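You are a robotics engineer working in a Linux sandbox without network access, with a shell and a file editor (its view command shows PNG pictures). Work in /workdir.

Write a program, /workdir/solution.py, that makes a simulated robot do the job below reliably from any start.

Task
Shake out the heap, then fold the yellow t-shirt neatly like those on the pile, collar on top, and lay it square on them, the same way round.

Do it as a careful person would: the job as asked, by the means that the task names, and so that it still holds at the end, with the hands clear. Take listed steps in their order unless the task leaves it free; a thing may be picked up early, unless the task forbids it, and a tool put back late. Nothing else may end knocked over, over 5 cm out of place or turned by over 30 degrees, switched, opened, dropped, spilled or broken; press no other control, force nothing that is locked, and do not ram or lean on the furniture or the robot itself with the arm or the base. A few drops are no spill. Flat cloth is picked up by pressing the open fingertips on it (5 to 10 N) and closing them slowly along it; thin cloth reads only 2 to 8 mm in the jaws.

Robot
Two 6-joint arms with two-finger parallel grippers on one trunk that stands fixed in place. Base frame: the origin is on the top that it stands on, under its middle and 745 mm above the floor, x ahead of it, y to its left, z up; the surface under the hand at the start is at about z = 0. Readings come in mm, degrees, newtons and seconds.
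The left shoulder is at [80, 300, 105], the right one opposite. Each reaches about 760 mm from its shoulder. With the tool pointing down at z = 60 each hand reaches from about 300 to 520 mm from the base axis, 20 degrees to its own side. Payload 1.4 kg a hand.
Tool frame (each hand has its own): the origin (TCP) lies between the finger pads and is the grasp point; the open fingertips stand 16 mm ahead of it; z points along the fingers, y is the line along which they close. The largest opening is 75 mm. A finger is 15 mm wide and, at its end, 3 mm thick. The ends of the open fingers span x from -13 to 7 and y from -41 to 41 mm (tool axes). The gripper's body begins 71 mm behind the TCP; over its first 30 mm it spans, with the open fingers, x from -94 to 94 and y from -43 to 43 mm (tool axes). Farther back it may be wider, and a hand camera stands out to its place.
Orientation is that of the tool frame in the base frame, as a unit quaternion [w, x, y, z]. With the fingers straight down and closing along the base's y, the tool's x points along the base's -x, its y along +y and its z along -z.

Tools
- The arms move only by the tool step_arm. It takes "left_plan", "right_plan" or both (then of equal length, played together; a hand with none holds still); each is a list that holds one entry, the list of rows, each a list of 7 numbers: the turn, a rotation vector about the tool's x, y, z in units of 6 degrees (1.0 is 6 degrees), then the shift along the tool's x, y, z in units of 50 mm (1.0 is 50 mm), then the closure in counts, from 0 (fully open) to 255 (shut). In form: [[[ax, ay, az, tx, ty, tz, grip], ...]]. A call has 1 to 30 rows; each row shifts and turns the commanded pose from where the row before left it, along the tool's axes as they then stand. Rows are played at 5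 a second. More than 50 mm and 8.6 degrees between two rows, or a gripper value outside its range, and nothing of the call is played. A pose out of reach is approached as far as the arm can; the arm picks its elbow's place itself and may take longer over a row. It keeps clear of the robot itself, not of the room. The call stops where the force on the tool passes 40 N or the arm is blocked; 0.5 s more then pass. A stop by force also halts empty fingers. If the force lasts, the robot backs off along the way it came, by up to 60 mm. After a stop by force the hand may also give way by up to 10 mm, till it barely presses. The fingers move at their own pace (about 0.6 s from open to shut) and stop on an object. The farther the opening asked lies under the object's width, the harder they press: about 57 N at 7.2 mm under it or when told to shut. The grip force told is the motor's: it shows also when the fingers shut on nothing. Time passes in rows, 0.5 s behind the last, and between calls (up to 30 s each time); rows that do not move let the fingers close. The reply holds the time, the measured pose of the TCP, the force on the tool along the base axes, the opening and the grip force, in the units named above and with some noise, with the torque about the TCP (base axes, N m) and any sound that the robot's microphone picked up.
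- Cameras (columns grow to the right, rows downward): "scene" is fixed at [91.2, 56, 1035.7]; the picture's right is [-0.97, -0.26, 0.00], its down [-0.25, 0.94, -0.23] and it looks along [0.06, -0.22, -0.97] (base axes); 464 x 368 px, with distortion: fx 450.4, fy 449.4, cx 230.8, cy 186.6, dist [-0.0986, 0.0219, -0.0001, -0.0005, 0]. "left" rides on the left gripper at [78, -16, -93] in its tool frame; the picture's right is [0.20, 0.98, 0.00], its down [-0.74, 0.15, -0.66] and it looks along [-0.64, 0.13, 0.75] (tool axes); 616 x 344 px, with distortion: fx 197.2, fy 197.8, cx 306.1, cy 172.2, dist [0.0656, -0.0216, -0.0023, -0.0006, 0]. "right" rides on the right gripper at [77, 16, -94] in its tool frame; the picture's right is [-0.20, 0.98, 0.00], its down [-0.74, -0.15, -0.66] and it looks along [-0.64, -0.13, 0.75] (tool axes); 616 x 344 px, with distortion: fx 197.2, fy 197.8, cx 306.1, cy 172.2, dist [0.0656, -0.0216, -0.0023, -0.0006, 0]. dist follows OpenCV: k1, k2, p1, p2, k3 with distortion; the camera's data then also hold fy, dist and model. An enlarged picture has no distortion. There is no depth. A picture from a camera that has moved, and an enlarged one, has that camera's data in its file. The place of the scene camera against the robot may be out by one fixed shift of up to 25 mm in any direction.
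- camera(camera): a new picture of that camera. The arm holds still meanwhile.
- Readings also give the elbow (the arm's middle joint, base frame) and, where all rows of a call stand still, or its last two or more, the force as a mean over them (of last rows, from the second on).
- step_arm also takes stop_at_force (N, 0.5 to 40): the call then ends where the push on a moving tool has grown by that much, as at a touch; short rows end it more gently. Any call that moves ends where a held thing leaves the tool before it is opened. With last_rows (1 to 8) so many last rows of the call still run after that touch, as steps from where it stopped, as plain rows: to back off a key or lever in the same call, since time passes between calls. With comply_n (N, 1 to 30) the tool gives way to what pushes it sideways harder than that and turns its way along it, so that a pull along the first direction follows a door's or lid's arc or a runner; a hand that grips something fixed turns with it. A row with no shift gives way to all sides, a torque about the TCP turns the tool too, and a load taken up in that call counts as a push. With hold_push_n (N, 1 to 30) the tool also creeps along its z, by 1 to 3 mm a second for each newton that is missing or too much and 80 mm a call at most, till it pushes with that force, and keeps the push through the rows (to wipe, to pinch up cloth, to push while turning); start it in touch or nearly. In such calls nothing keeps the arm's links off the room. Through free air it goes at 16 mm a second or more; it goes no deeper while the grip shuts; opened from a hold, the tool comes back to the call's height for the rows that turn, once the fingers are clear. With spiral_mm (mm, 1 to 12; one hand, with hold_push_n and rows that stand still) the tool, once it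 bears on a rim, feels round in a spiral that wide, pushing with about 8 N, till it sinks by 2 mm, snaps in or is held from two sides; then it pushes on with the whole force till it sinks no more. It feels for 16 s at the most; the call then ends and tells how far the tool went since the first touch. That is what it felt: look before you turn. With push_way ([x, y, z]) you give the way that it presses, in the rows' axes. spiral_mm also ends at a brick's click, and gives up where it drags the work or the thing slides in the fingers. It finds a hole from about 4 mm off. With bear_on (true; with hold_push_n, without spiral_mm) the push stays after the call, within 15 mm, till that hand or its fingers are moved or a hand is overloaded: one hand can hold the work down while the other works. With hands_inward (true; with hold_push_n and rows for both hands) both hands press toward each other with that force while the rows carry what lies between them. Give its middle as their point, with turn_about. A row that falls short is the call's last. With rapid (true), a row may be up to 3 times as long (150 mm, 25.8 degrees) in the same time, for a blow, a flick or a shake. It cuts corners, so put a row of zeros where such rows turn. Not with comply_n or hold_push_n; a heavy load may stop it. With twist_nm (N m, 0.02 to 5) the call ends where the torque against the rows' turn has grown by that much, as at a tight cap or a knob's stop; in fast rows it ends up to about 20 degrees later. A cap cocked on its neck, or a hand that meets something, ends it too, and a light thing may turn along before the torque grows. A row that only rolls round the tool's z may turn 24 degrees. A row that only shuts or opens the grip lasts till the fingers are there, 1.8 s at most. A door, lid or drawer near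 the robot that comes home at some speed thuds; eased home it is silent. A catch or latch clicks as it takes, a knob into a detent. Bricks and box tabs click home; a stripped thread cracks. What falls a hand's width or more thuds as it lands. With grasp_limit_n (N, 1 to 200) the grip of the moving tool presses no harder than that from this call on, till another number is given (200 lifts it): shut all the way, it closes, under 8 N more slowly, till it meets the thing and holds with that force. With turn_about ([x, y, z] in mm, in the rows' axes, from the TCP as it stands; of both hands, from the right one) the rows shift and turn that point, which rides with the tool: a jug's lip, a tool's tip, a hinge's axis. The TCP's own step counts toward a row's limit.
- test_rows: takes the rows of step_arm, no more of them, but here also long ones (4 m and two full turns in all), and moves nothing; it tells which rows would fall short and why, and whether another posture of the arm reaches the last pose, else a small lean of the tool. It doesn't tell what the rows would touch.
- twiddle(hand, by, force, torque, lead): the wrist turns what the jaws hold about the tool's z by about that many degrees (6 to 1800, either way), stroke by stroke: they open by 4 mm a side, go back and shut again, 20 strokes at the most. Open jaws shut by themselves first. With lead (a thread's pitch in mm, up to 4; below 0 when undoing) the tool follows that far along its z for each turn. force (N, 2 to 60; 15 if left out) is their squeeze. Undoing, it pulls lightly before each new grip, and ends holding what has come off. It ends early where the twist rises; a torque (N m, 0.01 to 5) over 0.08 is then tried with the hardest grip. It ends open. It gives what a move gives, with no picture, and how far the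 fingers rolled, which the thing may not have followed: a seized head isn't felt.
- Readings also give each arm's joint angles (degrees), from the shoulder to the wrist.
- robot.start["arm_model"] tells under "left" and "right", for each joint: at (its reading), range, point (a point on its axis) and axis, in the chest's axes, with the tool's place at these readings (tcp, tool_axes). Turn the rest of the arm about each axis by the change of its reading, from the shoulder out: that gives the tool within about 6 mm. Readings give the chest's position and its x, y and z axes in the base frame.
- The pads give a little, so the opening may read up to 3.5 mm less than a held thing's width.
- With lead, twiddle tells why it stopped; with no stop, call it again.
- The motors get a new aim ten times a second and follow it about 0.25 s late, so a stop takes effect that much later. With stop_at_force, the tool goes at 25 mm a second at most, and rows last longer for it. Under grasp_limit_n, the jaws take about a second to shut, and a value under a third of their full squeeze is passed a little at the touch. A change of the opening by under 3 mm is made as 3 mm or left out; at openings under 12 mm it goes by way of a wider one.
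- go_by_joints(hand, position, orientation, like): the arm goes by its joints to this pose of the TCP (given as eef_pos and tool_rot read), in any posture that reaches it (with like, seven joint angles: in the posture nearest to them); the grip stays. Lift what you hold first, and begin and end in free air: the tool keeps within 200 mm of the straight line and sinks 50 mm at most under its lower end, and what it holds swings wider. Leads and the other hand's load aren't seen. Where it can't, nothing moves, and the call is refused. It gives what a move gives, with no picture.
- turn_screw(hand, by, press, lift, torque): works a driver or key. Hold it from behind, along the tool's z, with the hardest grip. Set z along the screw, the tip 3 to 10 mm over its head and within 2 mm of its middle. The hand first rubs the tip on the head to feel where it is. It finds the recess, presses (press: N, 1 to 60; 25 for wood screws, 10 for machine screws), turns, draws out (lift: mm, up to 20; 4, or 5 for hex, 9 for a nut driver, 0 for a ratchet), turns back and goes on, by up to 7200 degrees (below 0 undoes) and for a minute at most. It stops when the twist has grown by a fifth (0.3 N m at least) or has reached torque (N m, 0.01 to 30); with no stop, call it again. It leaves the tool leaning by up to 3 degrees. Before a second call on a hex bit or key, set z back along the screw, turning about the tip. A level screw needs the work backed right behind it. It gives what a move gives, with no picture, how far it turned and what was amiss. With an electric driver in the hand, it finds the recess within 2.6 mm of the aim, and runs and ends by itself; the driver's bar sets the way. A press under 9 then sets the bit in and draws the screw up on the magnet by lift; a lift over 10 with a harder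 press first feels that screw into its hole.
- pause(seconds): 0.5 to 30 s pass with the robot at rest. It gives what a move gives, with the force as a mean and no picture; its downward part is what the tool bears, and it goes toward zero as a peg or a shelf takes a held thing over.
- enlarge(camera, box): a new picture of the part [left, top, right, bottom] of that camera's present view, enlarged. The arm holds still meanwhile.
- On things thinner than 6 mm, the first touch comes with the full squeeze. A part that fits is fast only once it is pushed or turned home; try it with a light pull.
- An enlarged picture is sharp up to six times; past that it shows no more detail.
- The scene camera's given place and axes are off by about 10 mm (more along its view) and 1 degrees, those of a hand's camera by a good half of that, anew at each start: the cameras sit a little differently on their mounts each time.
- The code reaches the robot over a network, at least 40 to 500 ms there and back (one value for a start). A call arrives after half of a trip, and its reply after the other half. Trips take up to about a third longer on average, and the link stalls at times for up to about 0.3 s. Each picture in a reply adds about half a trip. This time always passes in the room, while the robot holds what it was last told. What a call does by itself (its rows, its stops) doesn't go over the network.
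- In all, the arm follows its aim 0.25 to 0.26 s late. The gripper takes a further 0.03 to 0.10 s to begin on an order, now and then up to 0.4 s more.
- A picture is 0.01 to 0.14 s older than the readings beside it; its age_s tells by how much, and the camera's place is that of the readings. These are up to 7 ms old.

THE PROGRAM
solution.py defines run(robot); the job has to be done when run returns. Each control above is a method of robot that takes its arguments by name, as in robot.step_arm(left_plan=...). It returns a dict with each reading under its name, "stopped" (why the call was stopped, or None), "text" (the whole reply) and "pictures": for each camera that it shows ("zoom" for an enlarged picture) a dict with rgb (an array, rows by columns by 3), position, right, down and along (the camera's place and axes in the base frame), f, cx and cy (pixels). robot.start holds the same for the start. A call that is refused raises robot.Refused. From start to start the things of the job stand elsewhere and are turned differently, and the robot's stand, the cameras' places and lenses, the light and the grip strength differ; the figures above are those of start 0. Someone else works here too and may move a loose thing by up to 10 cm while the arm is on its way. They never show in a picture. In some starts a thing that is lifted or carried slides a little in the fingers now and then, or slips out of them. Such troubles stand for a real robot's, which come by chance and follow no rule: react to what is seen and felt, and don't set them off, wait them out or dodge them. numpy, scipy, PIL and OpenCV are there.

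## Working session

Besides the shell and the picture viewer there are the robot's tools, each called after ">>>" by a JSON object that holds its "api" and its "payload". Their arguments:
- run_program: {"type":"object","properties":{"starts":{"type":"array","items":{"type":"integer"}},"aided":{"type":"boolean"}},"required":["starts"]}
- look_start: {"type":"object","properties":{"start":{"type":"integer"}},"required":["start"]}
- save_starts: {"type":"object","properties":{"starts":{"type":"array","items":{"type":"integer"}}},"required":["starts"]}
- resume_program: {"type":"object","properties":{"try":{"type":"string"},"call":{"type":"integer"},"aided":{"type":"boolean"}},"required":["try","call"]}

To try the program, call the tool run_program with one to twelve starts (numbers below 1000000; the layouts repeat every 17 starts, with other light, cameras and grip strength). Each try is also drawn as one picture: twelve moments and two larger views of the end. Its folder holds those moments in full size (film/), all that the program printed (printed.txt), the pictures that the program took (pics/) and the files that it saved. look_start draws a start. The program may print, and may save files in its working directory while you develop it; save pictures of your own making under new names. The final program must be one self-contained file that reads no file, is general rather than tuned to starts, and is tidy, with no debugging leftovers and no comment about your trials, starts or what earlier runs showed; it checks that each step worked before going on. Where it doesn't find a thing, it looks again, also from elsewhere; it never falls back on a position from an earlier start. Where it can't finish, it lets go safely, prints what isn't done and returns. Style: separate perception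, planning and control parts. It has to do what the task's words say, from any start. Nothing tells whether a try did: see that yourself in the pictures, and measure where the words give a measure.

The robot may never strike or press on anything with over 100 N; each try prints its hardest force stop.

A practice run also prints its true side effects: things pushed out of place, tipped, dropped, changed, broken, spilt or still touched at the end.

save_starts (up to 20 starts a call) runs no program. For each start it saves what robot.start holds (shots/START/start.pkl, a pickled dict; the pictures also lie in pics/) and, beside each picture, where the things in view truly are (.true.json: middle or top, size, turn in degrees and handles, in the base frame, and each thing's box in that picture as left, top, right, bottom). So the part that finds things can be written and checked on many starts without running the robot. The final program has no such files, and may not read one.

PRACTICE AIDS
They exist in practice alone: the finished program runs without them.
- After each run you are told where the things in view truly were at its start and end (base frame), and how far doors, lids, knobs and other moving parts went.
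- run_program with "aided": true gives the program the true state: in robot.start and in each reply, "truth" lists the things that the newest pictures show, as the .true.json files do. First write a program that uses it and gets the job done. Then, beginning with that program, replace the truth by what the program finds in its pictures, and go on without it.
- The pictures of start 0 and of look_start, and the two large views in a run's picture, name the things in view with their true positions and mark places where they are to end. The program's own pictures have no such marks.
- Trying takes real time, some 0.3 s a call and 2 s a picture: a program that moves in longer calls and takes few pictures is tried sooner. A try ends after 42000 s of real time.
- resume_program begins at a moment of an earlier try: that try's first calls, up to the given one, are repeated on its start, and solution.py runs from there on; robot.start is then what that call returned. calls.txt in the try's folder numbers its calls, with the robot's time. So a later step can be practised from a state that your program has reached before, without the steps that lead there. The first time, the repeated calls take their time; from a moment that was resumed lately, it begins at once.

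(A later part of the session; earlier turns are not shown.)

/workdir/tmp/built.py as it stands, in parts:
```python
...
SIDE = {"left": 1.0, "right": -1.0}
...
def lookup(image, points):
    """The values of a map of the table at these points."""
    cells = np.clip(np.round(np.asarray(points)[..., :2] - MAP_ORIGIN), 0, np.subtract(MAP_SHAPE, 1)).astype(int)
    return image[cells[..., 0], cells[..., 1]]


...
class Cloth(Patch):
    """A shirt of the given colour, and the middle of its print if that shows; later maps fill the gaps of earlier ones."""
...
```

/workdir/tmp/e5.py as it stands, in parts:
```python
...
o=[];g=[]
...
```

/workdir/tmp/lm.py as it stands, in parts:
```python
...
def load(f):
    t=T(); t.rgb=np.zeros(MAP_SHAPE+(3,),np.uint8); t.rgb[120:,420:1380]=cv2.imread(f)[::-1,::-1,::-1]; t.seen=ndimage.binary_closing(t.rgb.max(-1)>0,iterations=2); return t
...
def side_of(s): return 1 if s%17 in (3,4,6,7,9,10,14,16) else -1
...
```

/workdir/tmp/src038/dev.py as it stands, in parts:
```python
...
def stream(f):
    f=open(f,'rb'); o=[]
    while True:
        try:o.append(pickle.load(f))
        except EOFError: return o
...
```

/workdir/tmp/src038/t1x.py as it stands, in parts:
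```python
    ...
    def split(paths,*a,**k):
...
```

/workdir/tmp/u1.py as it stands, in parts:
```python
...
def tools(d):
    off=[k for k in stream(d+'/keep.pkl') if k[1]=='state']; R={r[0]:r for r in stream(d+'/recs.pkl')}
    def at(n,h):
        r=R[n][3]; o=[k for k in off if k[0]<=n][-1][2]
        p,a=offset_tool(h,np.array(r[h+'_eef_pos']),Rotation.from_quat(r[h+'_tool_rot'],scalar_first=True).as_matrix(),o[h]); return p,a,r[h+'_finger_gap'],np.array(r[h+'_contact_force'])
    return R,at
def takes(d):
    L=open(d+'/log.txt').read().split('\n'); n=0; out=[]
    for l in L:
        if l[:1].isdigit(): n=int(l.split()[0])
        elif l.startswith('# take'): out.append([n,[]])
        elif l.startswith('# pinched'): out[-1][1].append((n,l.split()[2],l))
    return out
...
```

View /workdir/tmp/a.png

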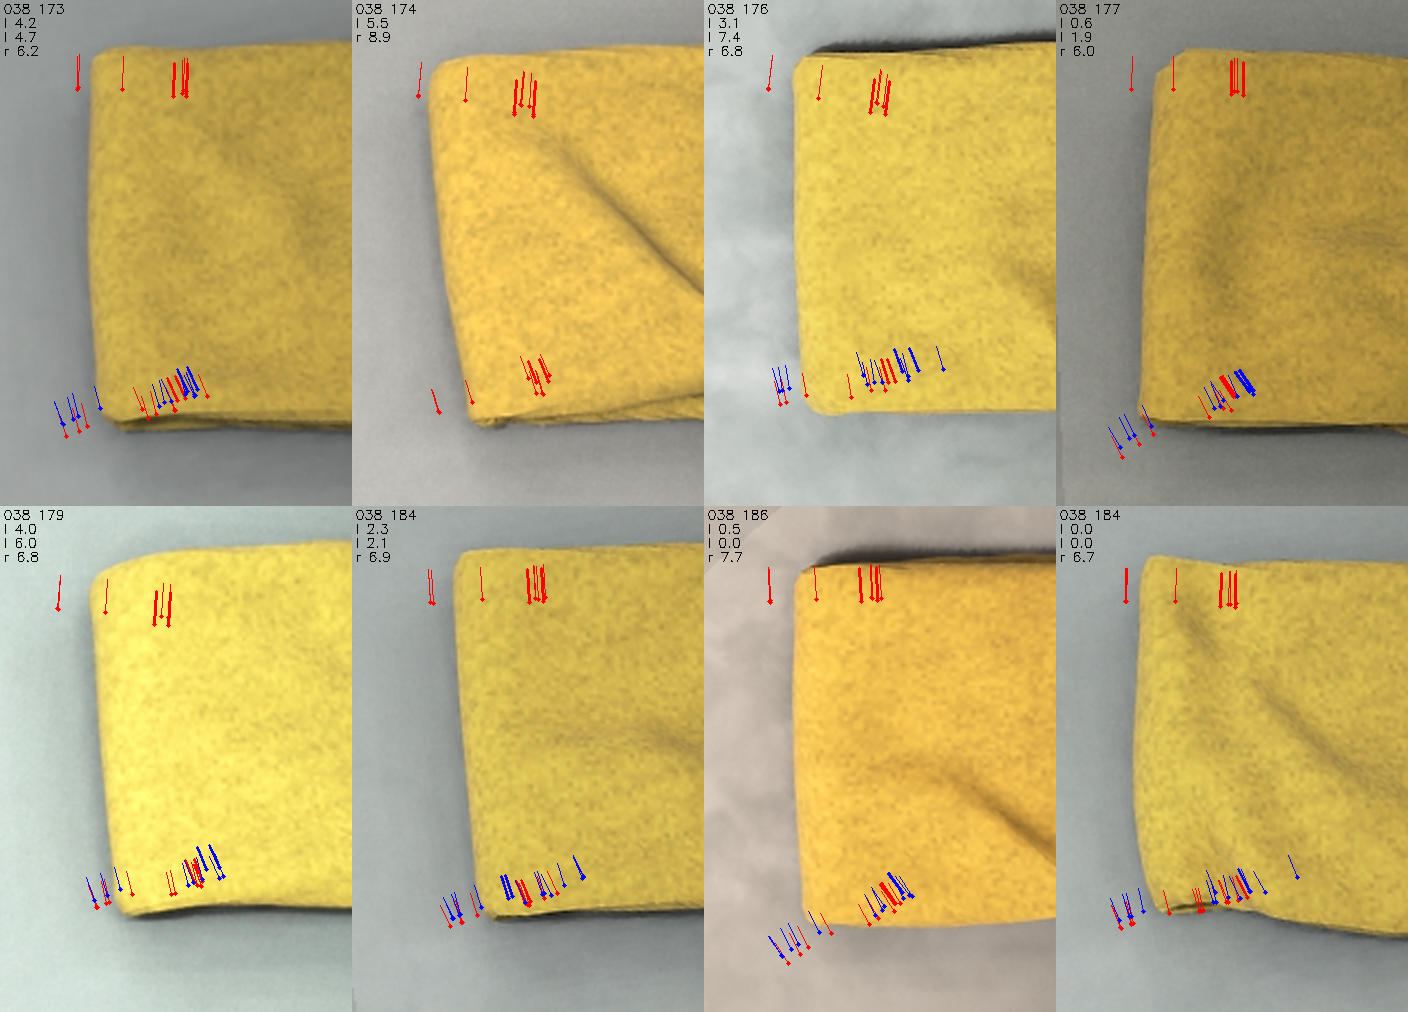

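```bash
cd /workdir/tmp; python u1.py 038 172,178,181,185,037/153,037/154,037/158,037/165 h2 2.0; cp a.png b.png; python u1.py 038 172,178,181,185,037/153,037/154,037/158,037/165 t1 2.0; python -c "
import cv2,numpy as np
cv2.imwrite('a.png',np.vstack([cv2.imread('b.png'),cv2.imread('a.png')]))"
```

```text
172 l  [g51 z4/0 F13] [g32 z-0/-2 F21] [g31 z2/0 F16] [g3 z2/1 F3] lag 0.8 gap 2.7 [-2.5 -3.1  4.7]
172 l  [g12 z2/0 F4] [g62 z7/0 F18] [g62 z7/1 F12] [g40 z1/-2 F26] [g40 z1/-1 F18] [g40 z2/1 F13] [g3 z3/2 F2] lag 0.7 gap 2.7 [ 3.8 -5.   5.5]
172 r  [g48 z-1/4 F2] [g48 z-3/3 F4] [g48 z-3/2 F12] [g30 z-6/-3 F22] [g30 z-4/-2 F19] [g30 z-3/-1 F11] [g2 z-2/-2 F2] lag -5.1 gap 1.9 [ 4.9  1.5 -0.4]
172 r  [g12 z-2/0 F3] [g60 z-3/7 F5] [g60 z-3/6 F13] [g37 z-5/-1 F22] [g37 z-4/-1 F20] [g38 z-3/-1 F10] [g37 z-3/-1 F8] [g1 z-1/-0 F-0] lag -1.5 gap 1.1 [6.3 4.1 1.1]
178 l  [g51 z4/-1 F3] [g51 z3/-2 F11] [g31 z2/-2 F15] [g4 z2/1 F5] lag -5.6 gap 4.2 [ -1.3 -16.8   5. ]
178 r  [g45 z0/5 F11] [g29 z-2/0 F23] [g29 z-1/2 F17] [g28 z0/3 F5] [g4 z2/3 F2] lag -13.4 gap 3.6 [12.1  7.8  5.1]
181 l  [g50 z6/2 F14] [g32 z1/-0 F26] [g32 z1/1 F20] [g32 z2/2 F14] [g32 z7/4 F-0] [g0 z3/3 F-0] lag 0.1 gap 0.0 [-0.2 -0.2  5.4]
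181 l  [g12 z5/3 F1] [g63 z8/1 F21] [g63 z9/2 F17] [g39 z2/-1 F27] [g39 z3/2 F22] [g39 z2/2 F14] [g39 z4/2 F7] [g3 z4/4 F1] lag -1.0 gap 2.9 [ 6.4 -4.5  6.8]
181 r  [g51 z-0/4 F18] [g51 z0/5 F12] [g31 z-3/-1 F25] [g31 z-1/-0 F22] [g31 z-1/-0 F12] [g31 z-0/1 F8] [g0 z-2/-2 F19] lag 23.7 gap 0.0 [-19.8 -13.6   0.8]
181 r  [g12 z-2/-1 F21] [g63 z-0/3 F17] [g37 z-3/-2 F22] [g38 z-1/0 F20] [g2 z1/1 F7] lag -8.0 gap 2.5 [ 9.8 11.8  3.7]
185 l  [g51 z5/1 F16] [g51 z5/1 F9] [g29 z3/0 F15] [g3 z3/3 F4] lag -1.0 gap 3.2 [-1.2 -5.7  6.1]
185 r  [g47 z1/5 F0] [g47 z0/5 F12] [g28 z-2/-1 F29] [g29 z0/1 F14] [g29 z0/1 F10] [g3 z1/2 F2] lag -2.1 gap 2.7 [2.3 0.  3.9]
185 r  [g12 z0/3 F3] [g59 z0/9 F12] [g37 z-2/2 F26] [g38 z-2/1 F21] [g38 z-0/2 F17] [g37 z0/3 F0] [g2 z5/5 F1] lag -3.8 gap 2.1 [7.8 6.8 7.2]
153 l  [g45 z7/3 F2] [g45 z4/0 F5] [g45 z4/-0 F10] [g29 z-1/-3 F22] [g29 z-1/-2 F18] [g29 z1/-0 F10] [g3 z2/1 F3] lag 1.0 gap 2.9 [-1.5 -2.9  3.6]
153 r  [g45 z-0/5 F12] [g28 z-3/0 F20] [g28 z-1/2 F17] [g4 z2/3 F5] lag -12.3 gap 4.5 [10.7  9.9  5.2]
154 l  [g46 z4/-0 F11] [g28 z-1/-4 F24] [g29 z2/-1 F17] [g3 z2/1 F4] lag -5.0 gap 3.4 [ 3.5 -6.9  4.7]
154 r  [g50 z-2/2 F24] [g50 z-0/4 F14] [g32 z-3/-1 F27] [g32 z-2/-1 F20] [g32 z-0/-0 F9] [g32 z-0/-0 F11] [g0 z-1/-1 F19] lag 27.0 gap 0.0 [-23.5 -13.9   2.1]
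154 r  [g12 z-1/0 F17] [g63 z-2/1 F26] [g63 z-0/3 F15] [g39 z-2/-1 F21] [g39 z-1/1 F11] [g2 z1/1 F2] lag -1.3 gap 2.2 [6.  5.  3.9]
158 l  [g48 z2/-2 F22] [g48 z4/-1 F16] [g30 z-1/-3 F29] [g30 z-2/-2 F21] [g30 z-1/-1 F16] [g30 z6/3 F-0] [g1 z1/1 F-0] lag -0.0 gap 0.7 [1.  1.8 4.2]
158 l  [g13 z3/0 F-0] [g59 z8/1 F7] [g59 z8/0 F14] [g37 z1/-3 F28] [g37 z-0/-2 F21] [g37 z1/-1 F17] [g36 z10/4 F0] [g1 z3/3 F-0] lag -1.7 gap 1.4 [ 3.4 -3.5  6. ]
158 r  [g60 z-2/2 F26] [g60 z0/4 F20] [g60 z1/6 F6] [g60 z1/5 F13] [g37 z-1/1 F20] [g37 z1/2 F12] [g2 z2/3 F4] lag 0.5 gap 2.4 [-1.1  0.9  5.4]
158 r  [g12 z2/4 F1] [g71 z1/8 F13] [g45 z-1/1 F21] [g45 z1/3 F12] [g4 z3/4 F4] lag -2.3 gap 3.8 [5.2 3.1 6.2]
165 l  [g51 z8/4 F1] [g51 z6/2 F1] [g51 z4/0 F13] [g31 z3/-1 F17] [g3 z4/3 F4] lag 2.6 gap 2.9 [ -8.8 -12.3   6.4]
165 r  [g48 z2/7 F12] [g27 z2/7 F9] [g4 z2/3 F8] lag -16.3 gap 4.0 [12.8 13.   5.2]
172 l  [g47 z3/-3 F8] [g47 z3/-3 F10] [g30 z-1/-5 F24] [g30 z-1/-4 F17] [g30 z-2/-4 F12] [g30 z-1/-3 F7] [g3 z-2/-3 F1] lag 1.1 gap 3.4 [-1.5  1.9  0.6]
172 l  [g12 z0/-3 F-0] [g60 z7/-3 F16] [g37 z-1/-7 F24] [g38 z0/-4 F22] [g38 z-0/-3 F14] [g37 z5/-2 F1] [g3 z-2/-2 F0] lag 0.7 gap 3.0 [ 4.5 -0.8  0.9]
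172 r  [g49 z-1/6 F1] [g49 z-4/3 F5] [g49 z-5/3 F10] [g30 z-5/1 F17] [g5 z-2/-1 F12] lag -6.4 gap 5.3 [ 5.7  3.  -0.2]
178 l  [g48 z5/-2 F2] [g48 z3/-3 F6] [g48 z3/-4 F10] [g30 z0/-5 F20] [g6 z1/-0 F6] lag 8.1 gap 6.2 [ -9.1 -11.3   3.3]
178 r  [g49 z-2/6 F2] [g48 z-3/4 F9] [g30 z-4/0 F19] [g29 z-2/2 F4] [g30 z-3/3 F7] [g7 z-2/0 F10] lag -6.6 gap 7.3 [6.1 2.7 0.1]
181 l  [g48 z6/-0 F2] [g48 z5/-2 F8] [g48 z5/-2 F12] [g30 z3/-3 F16] [g6 z3/2 F9] lag -7.7 gap 6.1 [ 5.4 -8.4  5.7]
181 r  [g48 z-1/6 F3] [g48 z-2/5 F7] [g48 z-3/5 F11] [g28 z-3/2 F16] [g7 z-0/2 F12] lag -7.9 gap 7.0 [8.  3.9 1.8]
185 l  [g48 z4/-2 F5] [g48 z3/-2 F9] [g31 z-0/-4 F25] [g31 z-1/-3 F16] [g31 z-1/-2 F11] [g30 z9/3 F1] [g1 z-1/-1 F-0] lag 0.2 gap 0.6 [0.  1.5 1.7]
185 l  [g12 z1/-1 F0] [g60 z8/-2 F7] [g60 z8/-2 F12] [g38 z0/-5 F27] [g38 z1/-3 F22] [g38 z-0/-3 F17] [g38 z-1/-3 F12] [g0 z-4/-4 F27] lag 45.1 gap 0.0 [-39.6   2.5  -0.8]
185 r  [g49 z-2/5 F1] [g49 z-3/4 F8] [g31 z-4/0 F19] [g30 z-3/1 F10] [g5 z-1/0 F7] lag -3.5 gap 5.1 [3.4 1.2 0.7]
153 l  [g47 z8/1 F0] [g47 z4/-2 F1] [g47 z3/-3 F10] [g30 z-2/-5 F26] [g30 z-2/-4 F20] [g30 z-2/-4 F14] [g30 z-1/-3 F3] [g4 z0/-1 F1] lag -1.5 gap 3.8 [1.5 0.2 2.8]
153 l  [g12 z2/-1 F2] [g61 z10/-1 F1] [g61 z7/-3 F11] [g38 z0/-5 F25] [g38 z-0/-5 F22] [g39 z-1/-4 F15] [g38 z0/-3 F5] [g6 z4/2 F2] lag -1.2 gap 5.8 [ 6.6 -2.5  5.6]
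153 r  [g49 z-2/6 F2] [g49 z-4/3 F9] [g30 z-5/1 F10] [g8 z-2/0 F10] lag -3.7 gap 7.7 [3.3 2.1 0.3]
154 l  [g48 z4/-3 F4] [g48 z3/-3 F8] [g48 z3/-4 F9] [g29 z-2/-5 F23] [g28 z-1/-4 F13] [g28 z5/-1 F0] [g5 z-0/-2 F2] lag -8.4 gap 5.3 [ 7.6 -4.4  2. ]
154 r  [g49 z-1/6 F2] [g49 z-3/4 F3] [g49 z-4/3 F11] [g31 z-5/-0 F20] [g30 z-5/-0 F15] [g7 z-2/-1 F9] lag -5.9 gap 7.1 [ 5.8  2.7 -0.4]
158 l  [g48 z7/0 F1] [g48 z5/-3 F3] [g48 z4/-3 F7] [g48 z3/-4 F11] [g30 z2/-4 F12] [g9 z4/2 F1] [g6 z0/-1 F10] lag -9.4 gap 5.9 [ 7.4 -8.4  2.7]
158 r  [g49 z-1/6 F3] [g49 z-3/4 F6] [g49 z-3/4 F11] [g30 z-4/2 F18] [g9 z-0/2 F4] [g6 z-2/-0 F12] lag -5.2 gap 6.3 [ 5.1  2.6 -0.1]
165 l  [g48 z6/0 F2] [g48 z4/-2 F7] [g48 z4/-2 F9] [g30 z1/-3 F22] [g30 z0/-3 F16] [g4 z0/-1 F5] lag 8.5 gap 3.6 [-8.1 -4.1  2.7]
165 l  [g13 z1/-2 F3] [g60 z7/-1 F6] [g60 z6/-2 F11] [g38 z1/-4 F23] [g38 z0/-3 F16] [g38 z1/-2 F7] [g4 z2/1 F2] lag 6.5 gap 4.0 [-1.1 -3.9  3.9]
165 r  [g51 z-2/6 F3] [g51 z-3/4 F9] [g31 z-3/3 F10] [g8 z0/2 F9] lag -5.4 gap 7.6 [5.1 1.7 1.6]
```

View /workdir/tmp/a.png

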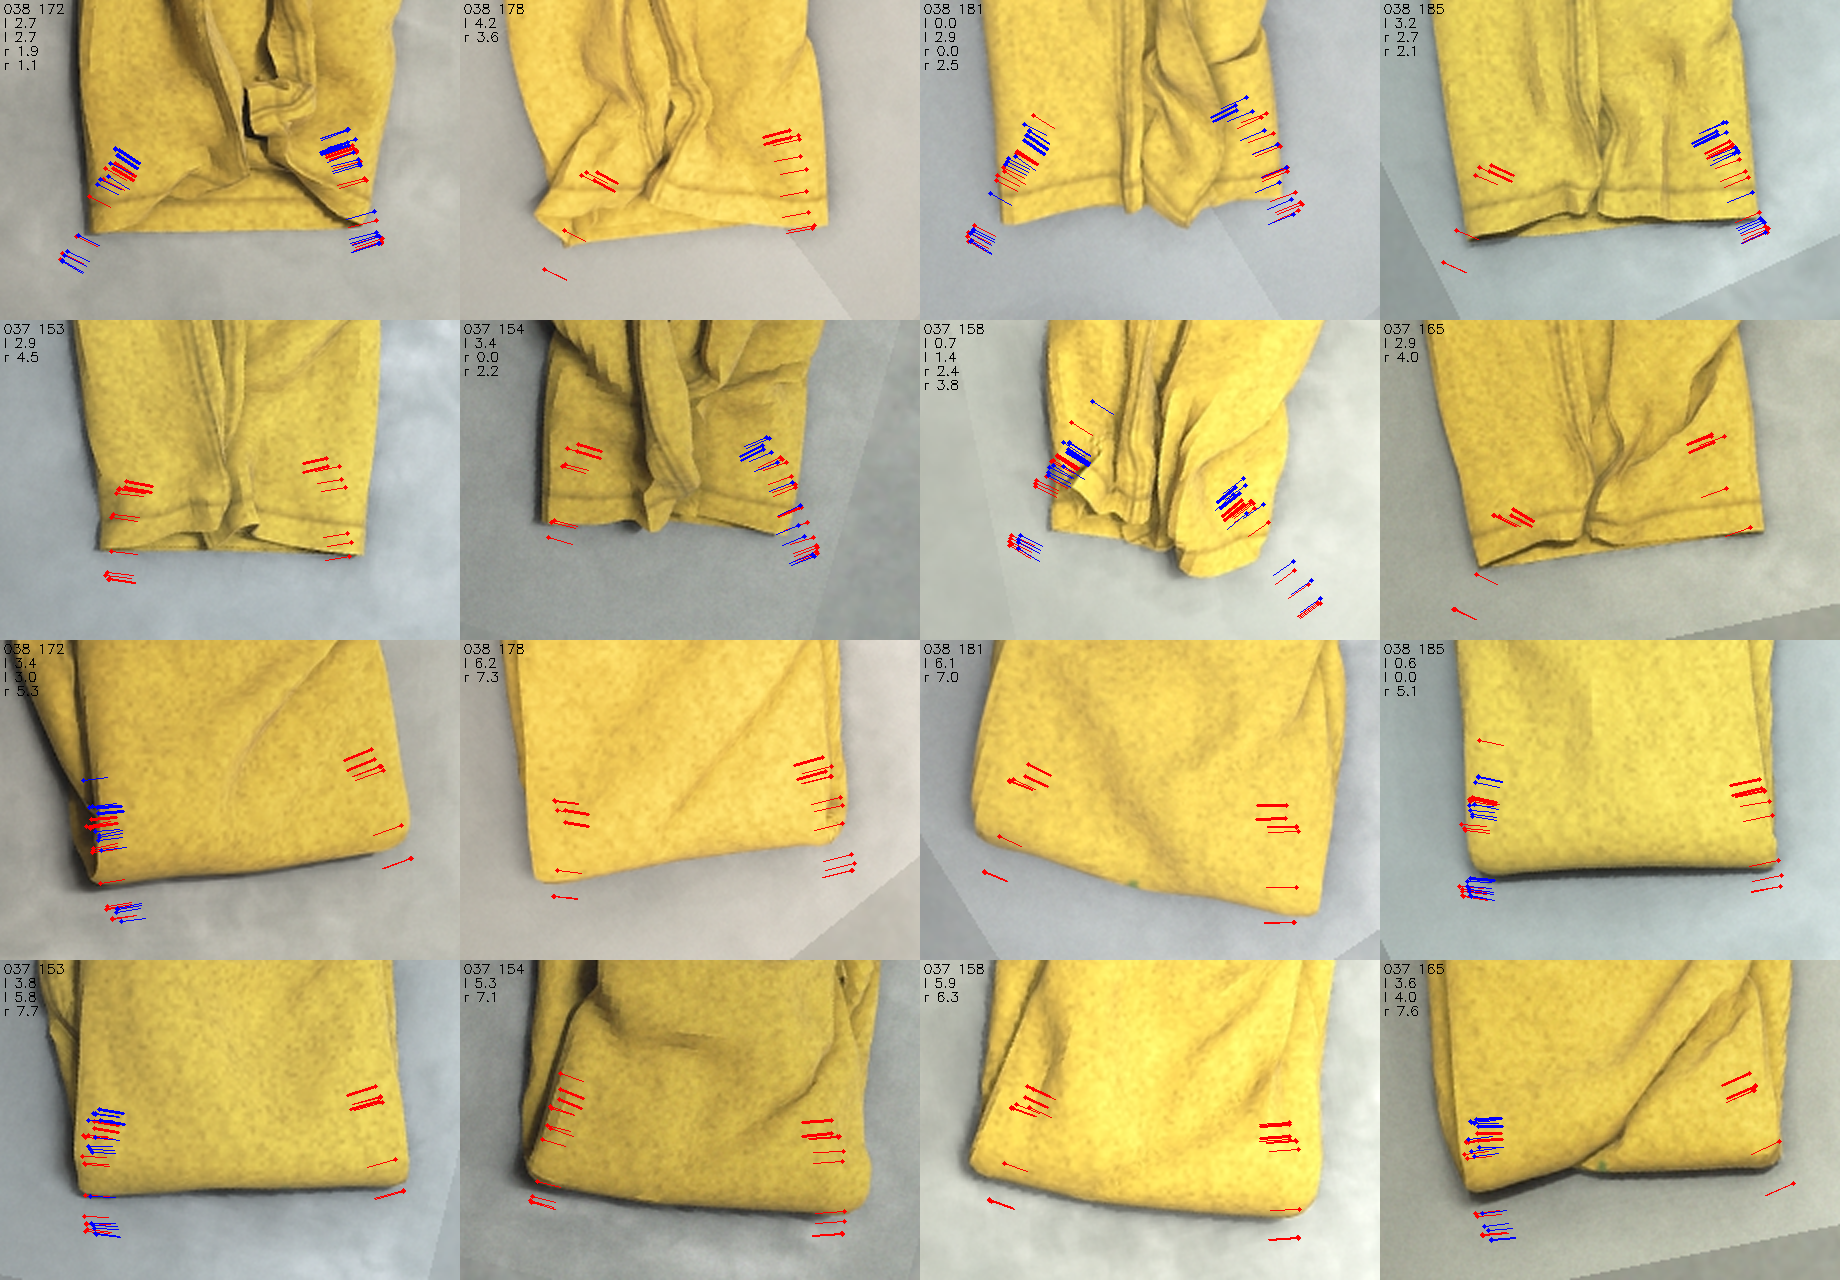

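```bash
cd /workdir; sed -n 140,342p src/c_reach.py
```

```text
    def __init__(self):
        self.open_side, self.pile = 0.0, None
        self.offsets = {hand: np.zeros(6) for hand in SIDE}

    def clearance(self, hand, balls):
        x, y, z = balls[..., 0], balls[..., 1], balls[..., 2]
        aside = np.where(y * self.open_side > 0, 0.0, abs(y)) + BALL_RADII
        room = np.minimum.reduce([
            self.FRONT - x - BALL_RADII, x - BALL_RADII - self.BACK, self.FLANK - aside,
            np.maximum(self.EAVES - aside, self.HEADROOM - z), np.hypot(x, y) - BALL_RADII - 35.0, z - BALL_RADII + 8.0])
        if self.pile:
            beside = np.maximum(abs(self.pile.local(balls[..., :2]) - FOLDED_MIDDLE) - FOLDED_SIZE / 2, 0)
            room = np.minimum(room, np.hypot(np.linalg.norm(beside, axis=-1), np.maximum(z - PILE_TOP, 0)) - BALL_RADII + 4.0)
        grip = balls[..., HAND_BALLS, :]
        x, y, z = grip[..., 0], grip[..., 1], grip[..., 2]
        base = np.array([*foot(hand), 105.0])
        upper = balls[..., :1, :] - base
        share = np.clip(((grip - base) * upper).sum(-1) / (upper**2).sum(-1), 0, 1)
        beyond_plate = np.maximum(abs(np.stack([x, abs(y), z], -1) - [60.0, 300.0, 0.0]) - [36.0, 100.0, 20.0], 0)
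        own = np.minimum.reduce([
            np.linalg.norm(grip - base - share[..., None] * upper, axis=-1) - 72.0,
            np.hypot(np.hypot(x - 60.0, abs(y) - 300.0), np.maximum(z - 105.0, 0)) - 76.0,
            np.linalg.norm(beyond_plate, axis=-1) - 38.0,
            np.hypot(np.maximum(np.hypot(x, y) - 55.0, 0), np.maximum(z - 30.0, 0)) - 35.0]) - HAND_RADII
        return np.minimum(room.min(-1), own.min(-1))

    def strain(self, hand, poses, other=None):
        """0 where a pose is comfortable, 1 at the edge of what is allowed, and more beyond it."""
        angles, room = joint_angles(hand, poses[..., :3], tool_axes(poses))
        motors = np.degrees(angles - self.offsets[hand])
        room = np.minimum(room, np.minimum(motors - JOINT_LIMITS[0], JOINT_LIMITS[1] - motors).min(-1))
        balls = linkage(hand, angles)[2]
        gap = self.clearance(hand, balls)
        if other is not None:
            centres, radii = other
            square = ((balls**2).sum(-1)[..., None] + (centres**2).sum(-1)[..., None, :]
                      - 2 * balls @ np.swapaxes(centres, -1, -2))
            between = np.sqrt(np.maximum(square, 0)) - BALL_RADII[:, None] - radii
            gap = np.minimum(gap, between.min((-1, -2)) - ARM_GAP)
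        return np.maximum(np.maximum(1 - room / 5.0, 1 - gap / 10.0), 0.0)

    @staticmethod
    def obstacle(hand, poses):
        return linkage(hand, joint_angles(hand, poses[..., :3], tool_axes(poses))[0])[2], BALL_RADII

    def choices(self, hand, tip, spin, slack=(0, 0), cants=(0.0,), lean=(0.0, 0.0), stroke=(0.0, 0.0)):
        """Poses with the fingertips at a point that can also make a stroke along the line of closing.

        Gives pairs of poses, before and after that, and their costs, cheapest first. A cant raises one of the fingers.
        """
        heading = bearing(tip[:2] - foot(hand))
        spins, tilt, cant = np.reshape(np.meshgrid(spin + np.arange(min(slack), max(slack) + 1, 9), range(-52, 45, 8), cants), (3, -1))
        leans = tilt * direction(spins) + cant * direction(spins + 90)
        poses = on_tips(np.c_[np.tile(tip, (len(spins), 1)), spins, leans.T])
        pairs = np.stack([poses, stroked(poses, stroke[0] * obliquity(spins - spin)[:, None], stroke[1]) - 4 * UP], 1)
        strain = self.strain(hand, pairs).max(1)
        cost = (4 * strain**2 + 1.5 * np.minimum(self.strain(hand, pairs[:, 1] + 70 * UP), 1) + ((spins - spin) / 27)**2
                + ((poses[:, 4:] - lean)**2).sum(1) / 40**2 + ((spins - heading) / 110)**2)
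        order = [k for k in np.argsort(cost) if strain[k] < 0.85 and abs(spins[k] - heading) < 160]
        return pairs[order], cost[order]

    def gaps(self, lefts, rights):
        """The gap between the arms for each pose of the left hand with each pose of the right one."""
        others = self.obstacle("right", rights)[0].reshape(-1, 3)
        return np.array([(cdist(balls, others).reshape(len(balls), len(rights), -1) - BALL_RADII[:, None, None] - BALL_RADII)
                         .min((0, 2)) for balls in self.obstacle("left", lefts)[0]])

    def matches(self, choices, now):
        """Ways to pick one pose for each hand with the arms clear of each other, as (cost, poses), cheapest first."""
        both = {hand: choices.get(hand, (np.tile(now[hand], (1, 2, 1)), np.zeros(1))) for hand in SIDE}
        (lefts, left_cost), (rights, right_cost) = both.values()
        if not len(lefts) or not len(rights):
            return []
        gap = np.minimum(*(self.gaps(lefts[:, k], rights[:, k]) for k in (0, 1)))
        cost = np.where(gap > ARM_GAP + 3, left_cost[:, None] + right_cost + np.maximum(2.5 - gap / 20, 0), np.inf)
        best = zip(*np.unravel_index(np.argsort(cost, axis=None)[:40], cost.shape))
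        return [(cost[i, j], {hand: both[hand][0][k, 0] for hand, k in zip(SIDE, (i, j)) if hand in choices})
                for i, j in best if np.isfinite(cost[i, j])]

    def lean_path(self, hand, path, firm, other):
        """Leans the tool along a path as little as is needed; `firm` marks poses to be kept as they are."""
        if self.strain(hand, path, other).max() < 0.7:
            return path
        shape = LEANS.shape[:2]
        effort = (LEANS**2).sum(-1) / 900.0
        steps = [(i, j) for i in (-1, 0, 1) for j in (-1, 0, 1)]
        pinned = np.flatnonzero(firm)
        total, trace = np.zeros(shape), []
        for k, p in enumerate(path):
            trial = np.broadcast_to(p, shape + (6,)).copy()
            trial[..., 4:] += LEANS
            usable = abs(LEANS).max(-1) <= LEAN_STEP * abs(pinned - k).min()
            usable &= (np.linalg.norm(trial[..., 4:], axis=-1) < 112) & (trial[..., 4:] @ unit(p[:2] - foot(hand)) > -45)
            usable |= effort == 0
            strain = self.strain(hand, trial[usable], (other[0][k], other[1]))
            cost = np.full(shape, 1e9)
            cost[usable] = effort[usable] + 10 * strain**2 + 300 * np.maximum(strain - 0.8, 0)
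            padded = np.pad(total, 1, constant_values=1e12)
            options = np.stack([padded[1 + i:1 + i + shape[0], 1 + j:1 + j + shape[1]] + 1.0 * (i * i + j * j)
                                for i, j in steps])
            trace.append(options.argmin(0))
            total = cost + options.min(0)
        node, leans = np.unravel_index(total.argmin(), shape), []
        for came in trace[::-1]:
            leans.append(LEANS[node])
            node = tuple(np.add(node, steps[came[node]]))
        rough, smooth = path.copy(), path.copy()
        rough[:, 4:] += leans[::-1]
        smooth[:, 4:] += ndimage.gaussian_filter1d(np.array(leans[::-1]), 1.2, axis=0, mode="nearest")
        fine = (self.strain(hand, smooth, other) < np.maximum(self.strain(hand, rough, other), 0.8)) & ~firm
        return np.where(fine[:, None], smooth, rough)

    def worst_strain(self, now, paths):
        """The highest strain on the paths, not counting a strain that they start with and ease."""
        worst = 0.0
        for hand, path in paths.items():
            strain = self.strain(hand, path, self.obstacle(OTHER[hand], paths.get(OTHER[hand], now[OTHER[hand]])))
            eased = np.flatnonzero(strain <= 0.9)
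            worst = max(worst, strain[eased[0] if len(eased) else -1:].max(), 2 * (strain.max() - max(strain[0], 0.5)))
        return worst

    def plan(self, now, keys, firm_keys=(), step=16.0):
        """Fine paths through each moving hand's key poses, where the keys lie on them, and their worst strain."""
        keys = {hand: np.vstack([now[hand], *way]) for hand, way in keys.items()}
        counts = np.ceil(np.maximum(spacing(keys, step, step / 2), 1e-3))
        marks = np.r_[0, np.cumsum(counts)].astype(int)
        ticks = np.arange(marks[-1] + 1)
        firm = np.isin(ticks, [0, *marks[1:][list(firm_keys)]])
        paths = {hand: np.tile(now[hand], (len(ticks), 1)) for hand in SIDE}
        for hand, way in keys.items():
            paths[hand] = resample(way, np.interp(ticks, marks, np.arange(len(marks))))
        order = sorted(keys, key=lambda hand: SIDE[hand] * self.open_side)
        for hand in order:
            other = paths[OTHER[hand]]
            first_of_two = len(order) == 2 and hand == order[0]
            obstacle = (other[:, None, :3], np.array([55.0])) if first_of_two else self.obstacle(OTHER[hand], other)
            paths[hand] = self.lean_path(hand, paths[hand], firm, obstacle)
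        if len(order) == 2 and self.worst_strain(now, paths) > 1.0:
            for hand in order:
                paths[hand] = self.lean_path(hand, paths[hand], firm, self.obstacle(OTHER[hand], paths[OTHER[hand]]))
        paths = {hand: paths[hand] for hand in keys}
        return paths, marks, self.worst_strain(now, paths)

    def caution(self, now, paths):
        """For each step of the paths, 0 where the arms are far apart, rising to 1 where they pass closely."""
        left, right = (self.obstacle(hand, paths.get(hand, now[hand][None]))[0] for hand in SIDE)
        gap = (np.linalg.norm(left[:, :, None] - right[:, None], axis=-1) - BALL_RADII[:, None] - BALL_RADII).min((1, 2))
        return np.interp(np.minimum(gap[1:], gap[:-1]), [ARM_GAP + 10, ARM_GAP + 45], [1, 0])

    def rows(self, now, keys, firm_keys, pace, turn_pace):
        """Clear paths with one pose a row, or None. `pace` is in mm a row: one value, or one for each key."""
        for step in (16.0, 7.0):
            paths, marks, strain = self.plan(now, keys, firm_keys, step)
            if strain <= 1.0:
                break
        else:
            return None
        least = self.caution(now, paths) * spacing(paths, 32.0, 10.0)
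        for slowing in (1.0, 0.6, 0.35):
            ticks = [0.0]
            for first, last, speed in zip(marks, marks[1:], np.broadcast_to(pace, len(marks) - 1)):
                part = {hand: path[first:last + 1] for hand, path in paths.items()}
                length = np.r_[0, np.cumsum(np.maximum(spacing(part, speed, turn_pace), least[first:last]) + 1e-9)] / slowing
                ticks += list(first + np.interp(np.linspace(0, length[-1], max(int(length[-1] + 0.95), 1) + 1)[1:],
                                                length, np.arange(len(length))))
            coarse = {hand: resample(path, ticks) for hand, path in paths.items()}
            between = {hand: resample(path, np.arange(0, len(path) - 0.9, 0.25)) for hand, path in coarse.items()}
            if self.worst_strain(now, between) <= 1.1:
                return coarse
        return paths

    def hop(self, now, targets, height, detour):
        """Paths up, across and down; a detour bends them towards the table's middle, or if below 0 round the arm's foot."""
        keys = {}
        for hand, target in targets.items():
            first, last = (p + max(height - p[2], 0.0) * UP for p in (now[hand], target))
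            middle = (first + last) / 2
            via = [420.0, 130.0 * SIDE[hand]] if detour > 0 else foot(hand) + 330 * unit(middle[:2] - foot(hand))
            middle[:2] += abs(detour) * (via - middle[:2])
            keys[hand] = [first, middle, last, target]
        fresh = [k for k in range(4) if k == 3 or (detour or k != 1) and any(
            abs(way[k] - (way[3] if k else now[hand])).max() > 1 for hand, way in keys.items())]
        return self.rows(now, {hand: [way[k] for k in fresh] for hand, way in keys.items()}, [-1], 85.0, 20.0)

    def route(self, now, targets, height):
        """Legs that bring empty hands to their targets, together or one after the other, or None."""
        for share, detour in ((1.0, 0.0), (0.7, 0.0), (1.0, 1.0), (0.7, 0.7), (1.0, -1.0), (0.0, 0.0), (0.0, 0.7)):
            paths = self.hop(now, targets, share * height, detour)
            if paths is not None:
                return [paths]
        for hand in targets if len(targets) == 2 else ():
            first = self.route(now, {hand: targets[hand]}, height)
            second = first and self.route({**now, hand: targets[hand]}, {OTHER[hand]: targets[OTHER[hand]]}, height)
            if second:
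                return first + second
        return None


def spacing(paths, pace, turn_pace):
    """How many rows each step of these simultaneous paths takes."""
    steps = np.array([np.diff(path, axis=0) for path in paths.values()])
    return np.maximum(np.linalg.norm(steps[..., :3], axis=-1) / pace,
                      np.linalg.norm(steps[..., 3:], axis=-1) / turn_pace).max(0)
```

```bash
cd /workdir/tmp; cat > u2.py <<'E'
# scoop statistics over runs
from u1 import *
out=[]
for run in sys.argv[1].split(','):
  for d in sorted(glob.glob(f'/workdir/runs/{run}_start*')):
    s=int(d.split('start')[-1])
    try: R,at=tools(d); M=stream(d+'/maps.pkl'); TT=takes(d)
    except Exception as e: continue
    for T in TT:
        if not T[1]: continue
        kind='h2' if any(x in T[1][0][2] for x in('SlantScoop',' Scoop 45')) else 't1' if ' Scoop 48' in T[1][0][2] or ' Scoop 47' in T[1][0][2] else None
        if not kind: continue
        ms=[m for m in M if int(m[0][4:7])<=T[0] and m[0][8:-4] in('side','tuck','half')]
        if not ms: continue
        c=Cloth([load(d+'/'+ms[-1][0])])
        for h in SIDE:
            n0=T[0]
            for j,(n1,_,l) in enumerate([p for p in T[1] if p[1]==h]):
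                ns=[n for n in range(n0+1,n1+1) if R[n][1]=='step_arm' and h+'_plan' in R[n][2]]; n0=n1
                S=[at(n,h) for n in ns]; G=max(x[2] for x in S); k=[i for i,x in enumerate(S) if x[2]>G-2][-1]
                p,a,g,F=S[k]; low=min((-10,5),key=lambda x:x*a[2,0]); q=[p+16*a[:,2]+sg*g/2*a[:,1]+low*a[:,0] for sg in(1,-1)]
                q.sort(key=lambda x:lookup(c.inside,x[:2])); line=np.linspace(q[0][:2],q[1][:2],50); ins=lookup(c.inside,line)
                out.append(dict(run=run,s=s,route='LR'[side_of(s)<0],kind=kind,h=h[0],j=j,inner=ins[-1],length=(ins>0).mean()*g,tilt=np.degrees(np.arcsin(a[2,0])),dz=q[1][2]-q[0][2],F0=F[2],Fm=S[min(k+1,len(S)-1)][3][2],Fe=S[-1][3][2],eases=len(S)-k-3,gap=float(l.split('gap')[1].split()[0]),lag=float(l.split('lag')[1].split()[0])))
pickle.dump(out,open('u2.pkl','wb'))
E
ls ../runs | cut -c1-3 | uniq | xargs; python u2.py 026,027,028,029,037,038; cat > u3.py <<'E'
import pickle,numpy as np
O=pickle.load(open('u2.pkl','rb'))
for key in sorted({(o['kind'],o['route'],o['h']) for o in O}):
    X=sorted([o for o in O if (o['kind'],o['route'],o['h'])==key and o['j']==0],key=lambda o:o['inner'])
    print(key,'tilt %.0f'%np.median([o['tilt'] for o in X]),' '.join('%.0f/%.0f:%.1f%s'%(o['inner'],o['length'],o['gap'],'e'*o['eases']) for o in X)); print()
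E
python u3.py
```

```text
002 003 004 005 006 007 009 010 011 012 013 014 015 016 017 018 019 020 021 022 023 024 025 026 027 028 029 030 031 032 033 034 035 036 037 038
('h2', 'L', 'l') tilt -20 15/27:2.4 16/22:3.9 17/35:3.1 18/19:3.0 20/26:3.6 20/29:3.5 21/27:4.1 22/41:3.8e 22/33:3.6 23/24:3.2 23/39:3.3 23/28:3.4 24/26:3.2 24/32:2.8 24/31:3.6 25/28:5.5 25/36:3.5 25/26:2.9e 25/29:3.4 25/27:3.5 26/28:2.5 26/31:3.4 26/30:3.8 26/28:3.4 27/30:3.5 27/34:4.9e 27/33:5.1 27/34:3.8 28/34:3.9 28/29:3.4 28/29:3.5 29/28:3.5 29/34:3.5 29/42:4.6e 29/33:3.6 29/32:3.8 29/35:4.5e 30/30:3.2e 30/33:3.4 30/33:4.3 30/31:4.3 30/33:4.2 30/38:4.2 30/41:3.6 30/33:4.2 31/34:4.0 31/34:3.7 31/38:3.6 31/31:4.1 32/32:4.0 32/35:3.8 33/39:3.7 33/35:3.9 34/35:3.2

('h2', 'L', 'r') tilt -36 -46/0:0.0e -45/0:0.0e -44/0:0.0e 1/2:0.0e 6/18:0.0ee 6/8:1.8ee 6/7:0.0e 6/8:0.0ee 7/9:0.0e 8/10:1.7 9/22:0.0ee 9/12:0.0e 9/14:1.8 10/15:2.0 10/20:1.6ee 11/15:1.2ee 11/14:0.0e 11/13:2.1 11/15:0.0 12/18:1.6e 12/14:1.9 12/15:0.0e 12/14:0.0e 14/15:0.0e 14/18:0.0ee 14/21:3.0 14/19:0.0ee 14/18:2.2 14/24:2.0e 15/16:2.1 15/21:1.8 15/21:3.0 16/21:0.0e 16/17:0.0 16/17:1.4 16/18:0.0 17/20:3.1 18/22:3.5e 18/20:2.0e 19/22:2.1 19/21:2.3 19/21:3.1 20/25:2.2e 20/24:2.8 20/24:1.5e 20/26:3.6 21/22:2.4 22/28:4.1 22/23:2.9 23/27:3.6 23/31:3.8e 23/26:2.2 25/27:1.7 29/30:3.6

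('h2', 'R', 'l') tilt -28 1/3:0.7eee 3/9:2.4eee 10/29:2.6ee 10/19:2.7e 11/32:2.9ee 11/35:0.0ee 11/19:0.0eee 12/23:3.2 13/36:3.5e 13/17:2.3ee 13/38:3.4e 13/32:3.6e 14/29:2.3ee 14/32:1.9e 15/33:2.4ee 15/38:3.1eee 15/29:2.4ee 15/24:2.9 15/34:3.4e 15/28:4.1e 16/35:3.4ee 18/30:3.5 18/33:4.2 19/31:3.0ee 19/33:2.3ee 22/30:2.5 23/33:3.5ee 24/30:29.7 30/35:4.2e

('h2', 'R', 'r') tilt -35 7/8:0.0e 8/25:0.0eee 10/34:2.7ee 11/15:2.0e 11/22:0.0eee 12/28:1.9ee 12/37:3.2e 12/45:4.9e 12/17:2.4e 12/34:3.4 13/41:3.0ee 13/17:2.1 13/37:3.1e 13/42:2.6ee 14/46:29.5 14/44:3.6ee 15/18:0.0eeee 15/40:4.3e 16/46:4.8ee 16/42:3.0e 16/47:5.9e 16/48:4.0 17/44:4.5e 17/46:4.5e 18/33:3.2ee 20/45:3.8ee 21/40:3.9 26/29:3.4e 30/46:7.0

('t1', 'L', 'l') tilt -44 1/3:1.6ee 2/2:0.0ee 3/25:0.0eee 3/12:0.0ee 4/9:3.6ee 5/11:3.9ee 8/32:3.2eee 8/17:0.5ee 9/18:0.6e 9/29:4.2ee 10/39:4.0ee 10/34:2.3ee 11/37:3.1e 11/30:3.1e 13/38:5.0e 14/38:4.3 14/34:2.2e 15/31:6.0 15/35:5.5e 17/43:8.4 17/41:6.4 18/35:6.1 18/39:4.8 19/35:7.6 19/40:6.7 21/40:6.5 22/37:6.3 23/38:6.8 24/51:3.8

('t1', 'L', 'r') tilt -4 13/35:5.0 13/23:6.5 13/39:4.0 14/36:7.4 14/40:6.5 17/33:3.5 17/30:3.5 18/34:6.2 18/37:7.7 19/41:6.7 19/38:6.0 21/42:6.2 22/28:3.8 23/40:6.2 24/44:8.9e 24/39:6.9 24/38:6.4 25/36:7.2 26/43:7.3 26/39:6.8 27/45:7.4 27/28:6.8 27/34:7.0 29/31:7.0 29/32:6.8 30/36:6.8 30/36:7.8 32/37:7.6 42/44:8.6

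('t1', 'R', 'l') tilt -36 -2/23:3.4eee 3/20:0.6eee 6/39:4.6eee 9/29:3.8eee 10/27:3.6e 14/36:6.5 15/38:5.3ee 16/41:6.2 16/40:5.2ee 17/36:5.9e 20/42:6.8 20/33:6.1 21/26:4.9 23/40:8.6 24/40:6.2

('t1', 'R', 'r') tilt -12 -4/0:0.6eee 5/35:5.1e 9/26:7.3ee 10/33:7.7ee 11/44:7.7 11/39:5.3 13/36:6.3e 13/39:7.1e 15/33:8.4 15/36:7.6 15/36:7.3 18/45:7.0 19/44:8.6 20/35:7.8 21/32:6.9
```

```bash
cd /workdir/tmp; python q1.py 038 173,174,176,177,179,184,186 1.0
```

```text
(no output)
```

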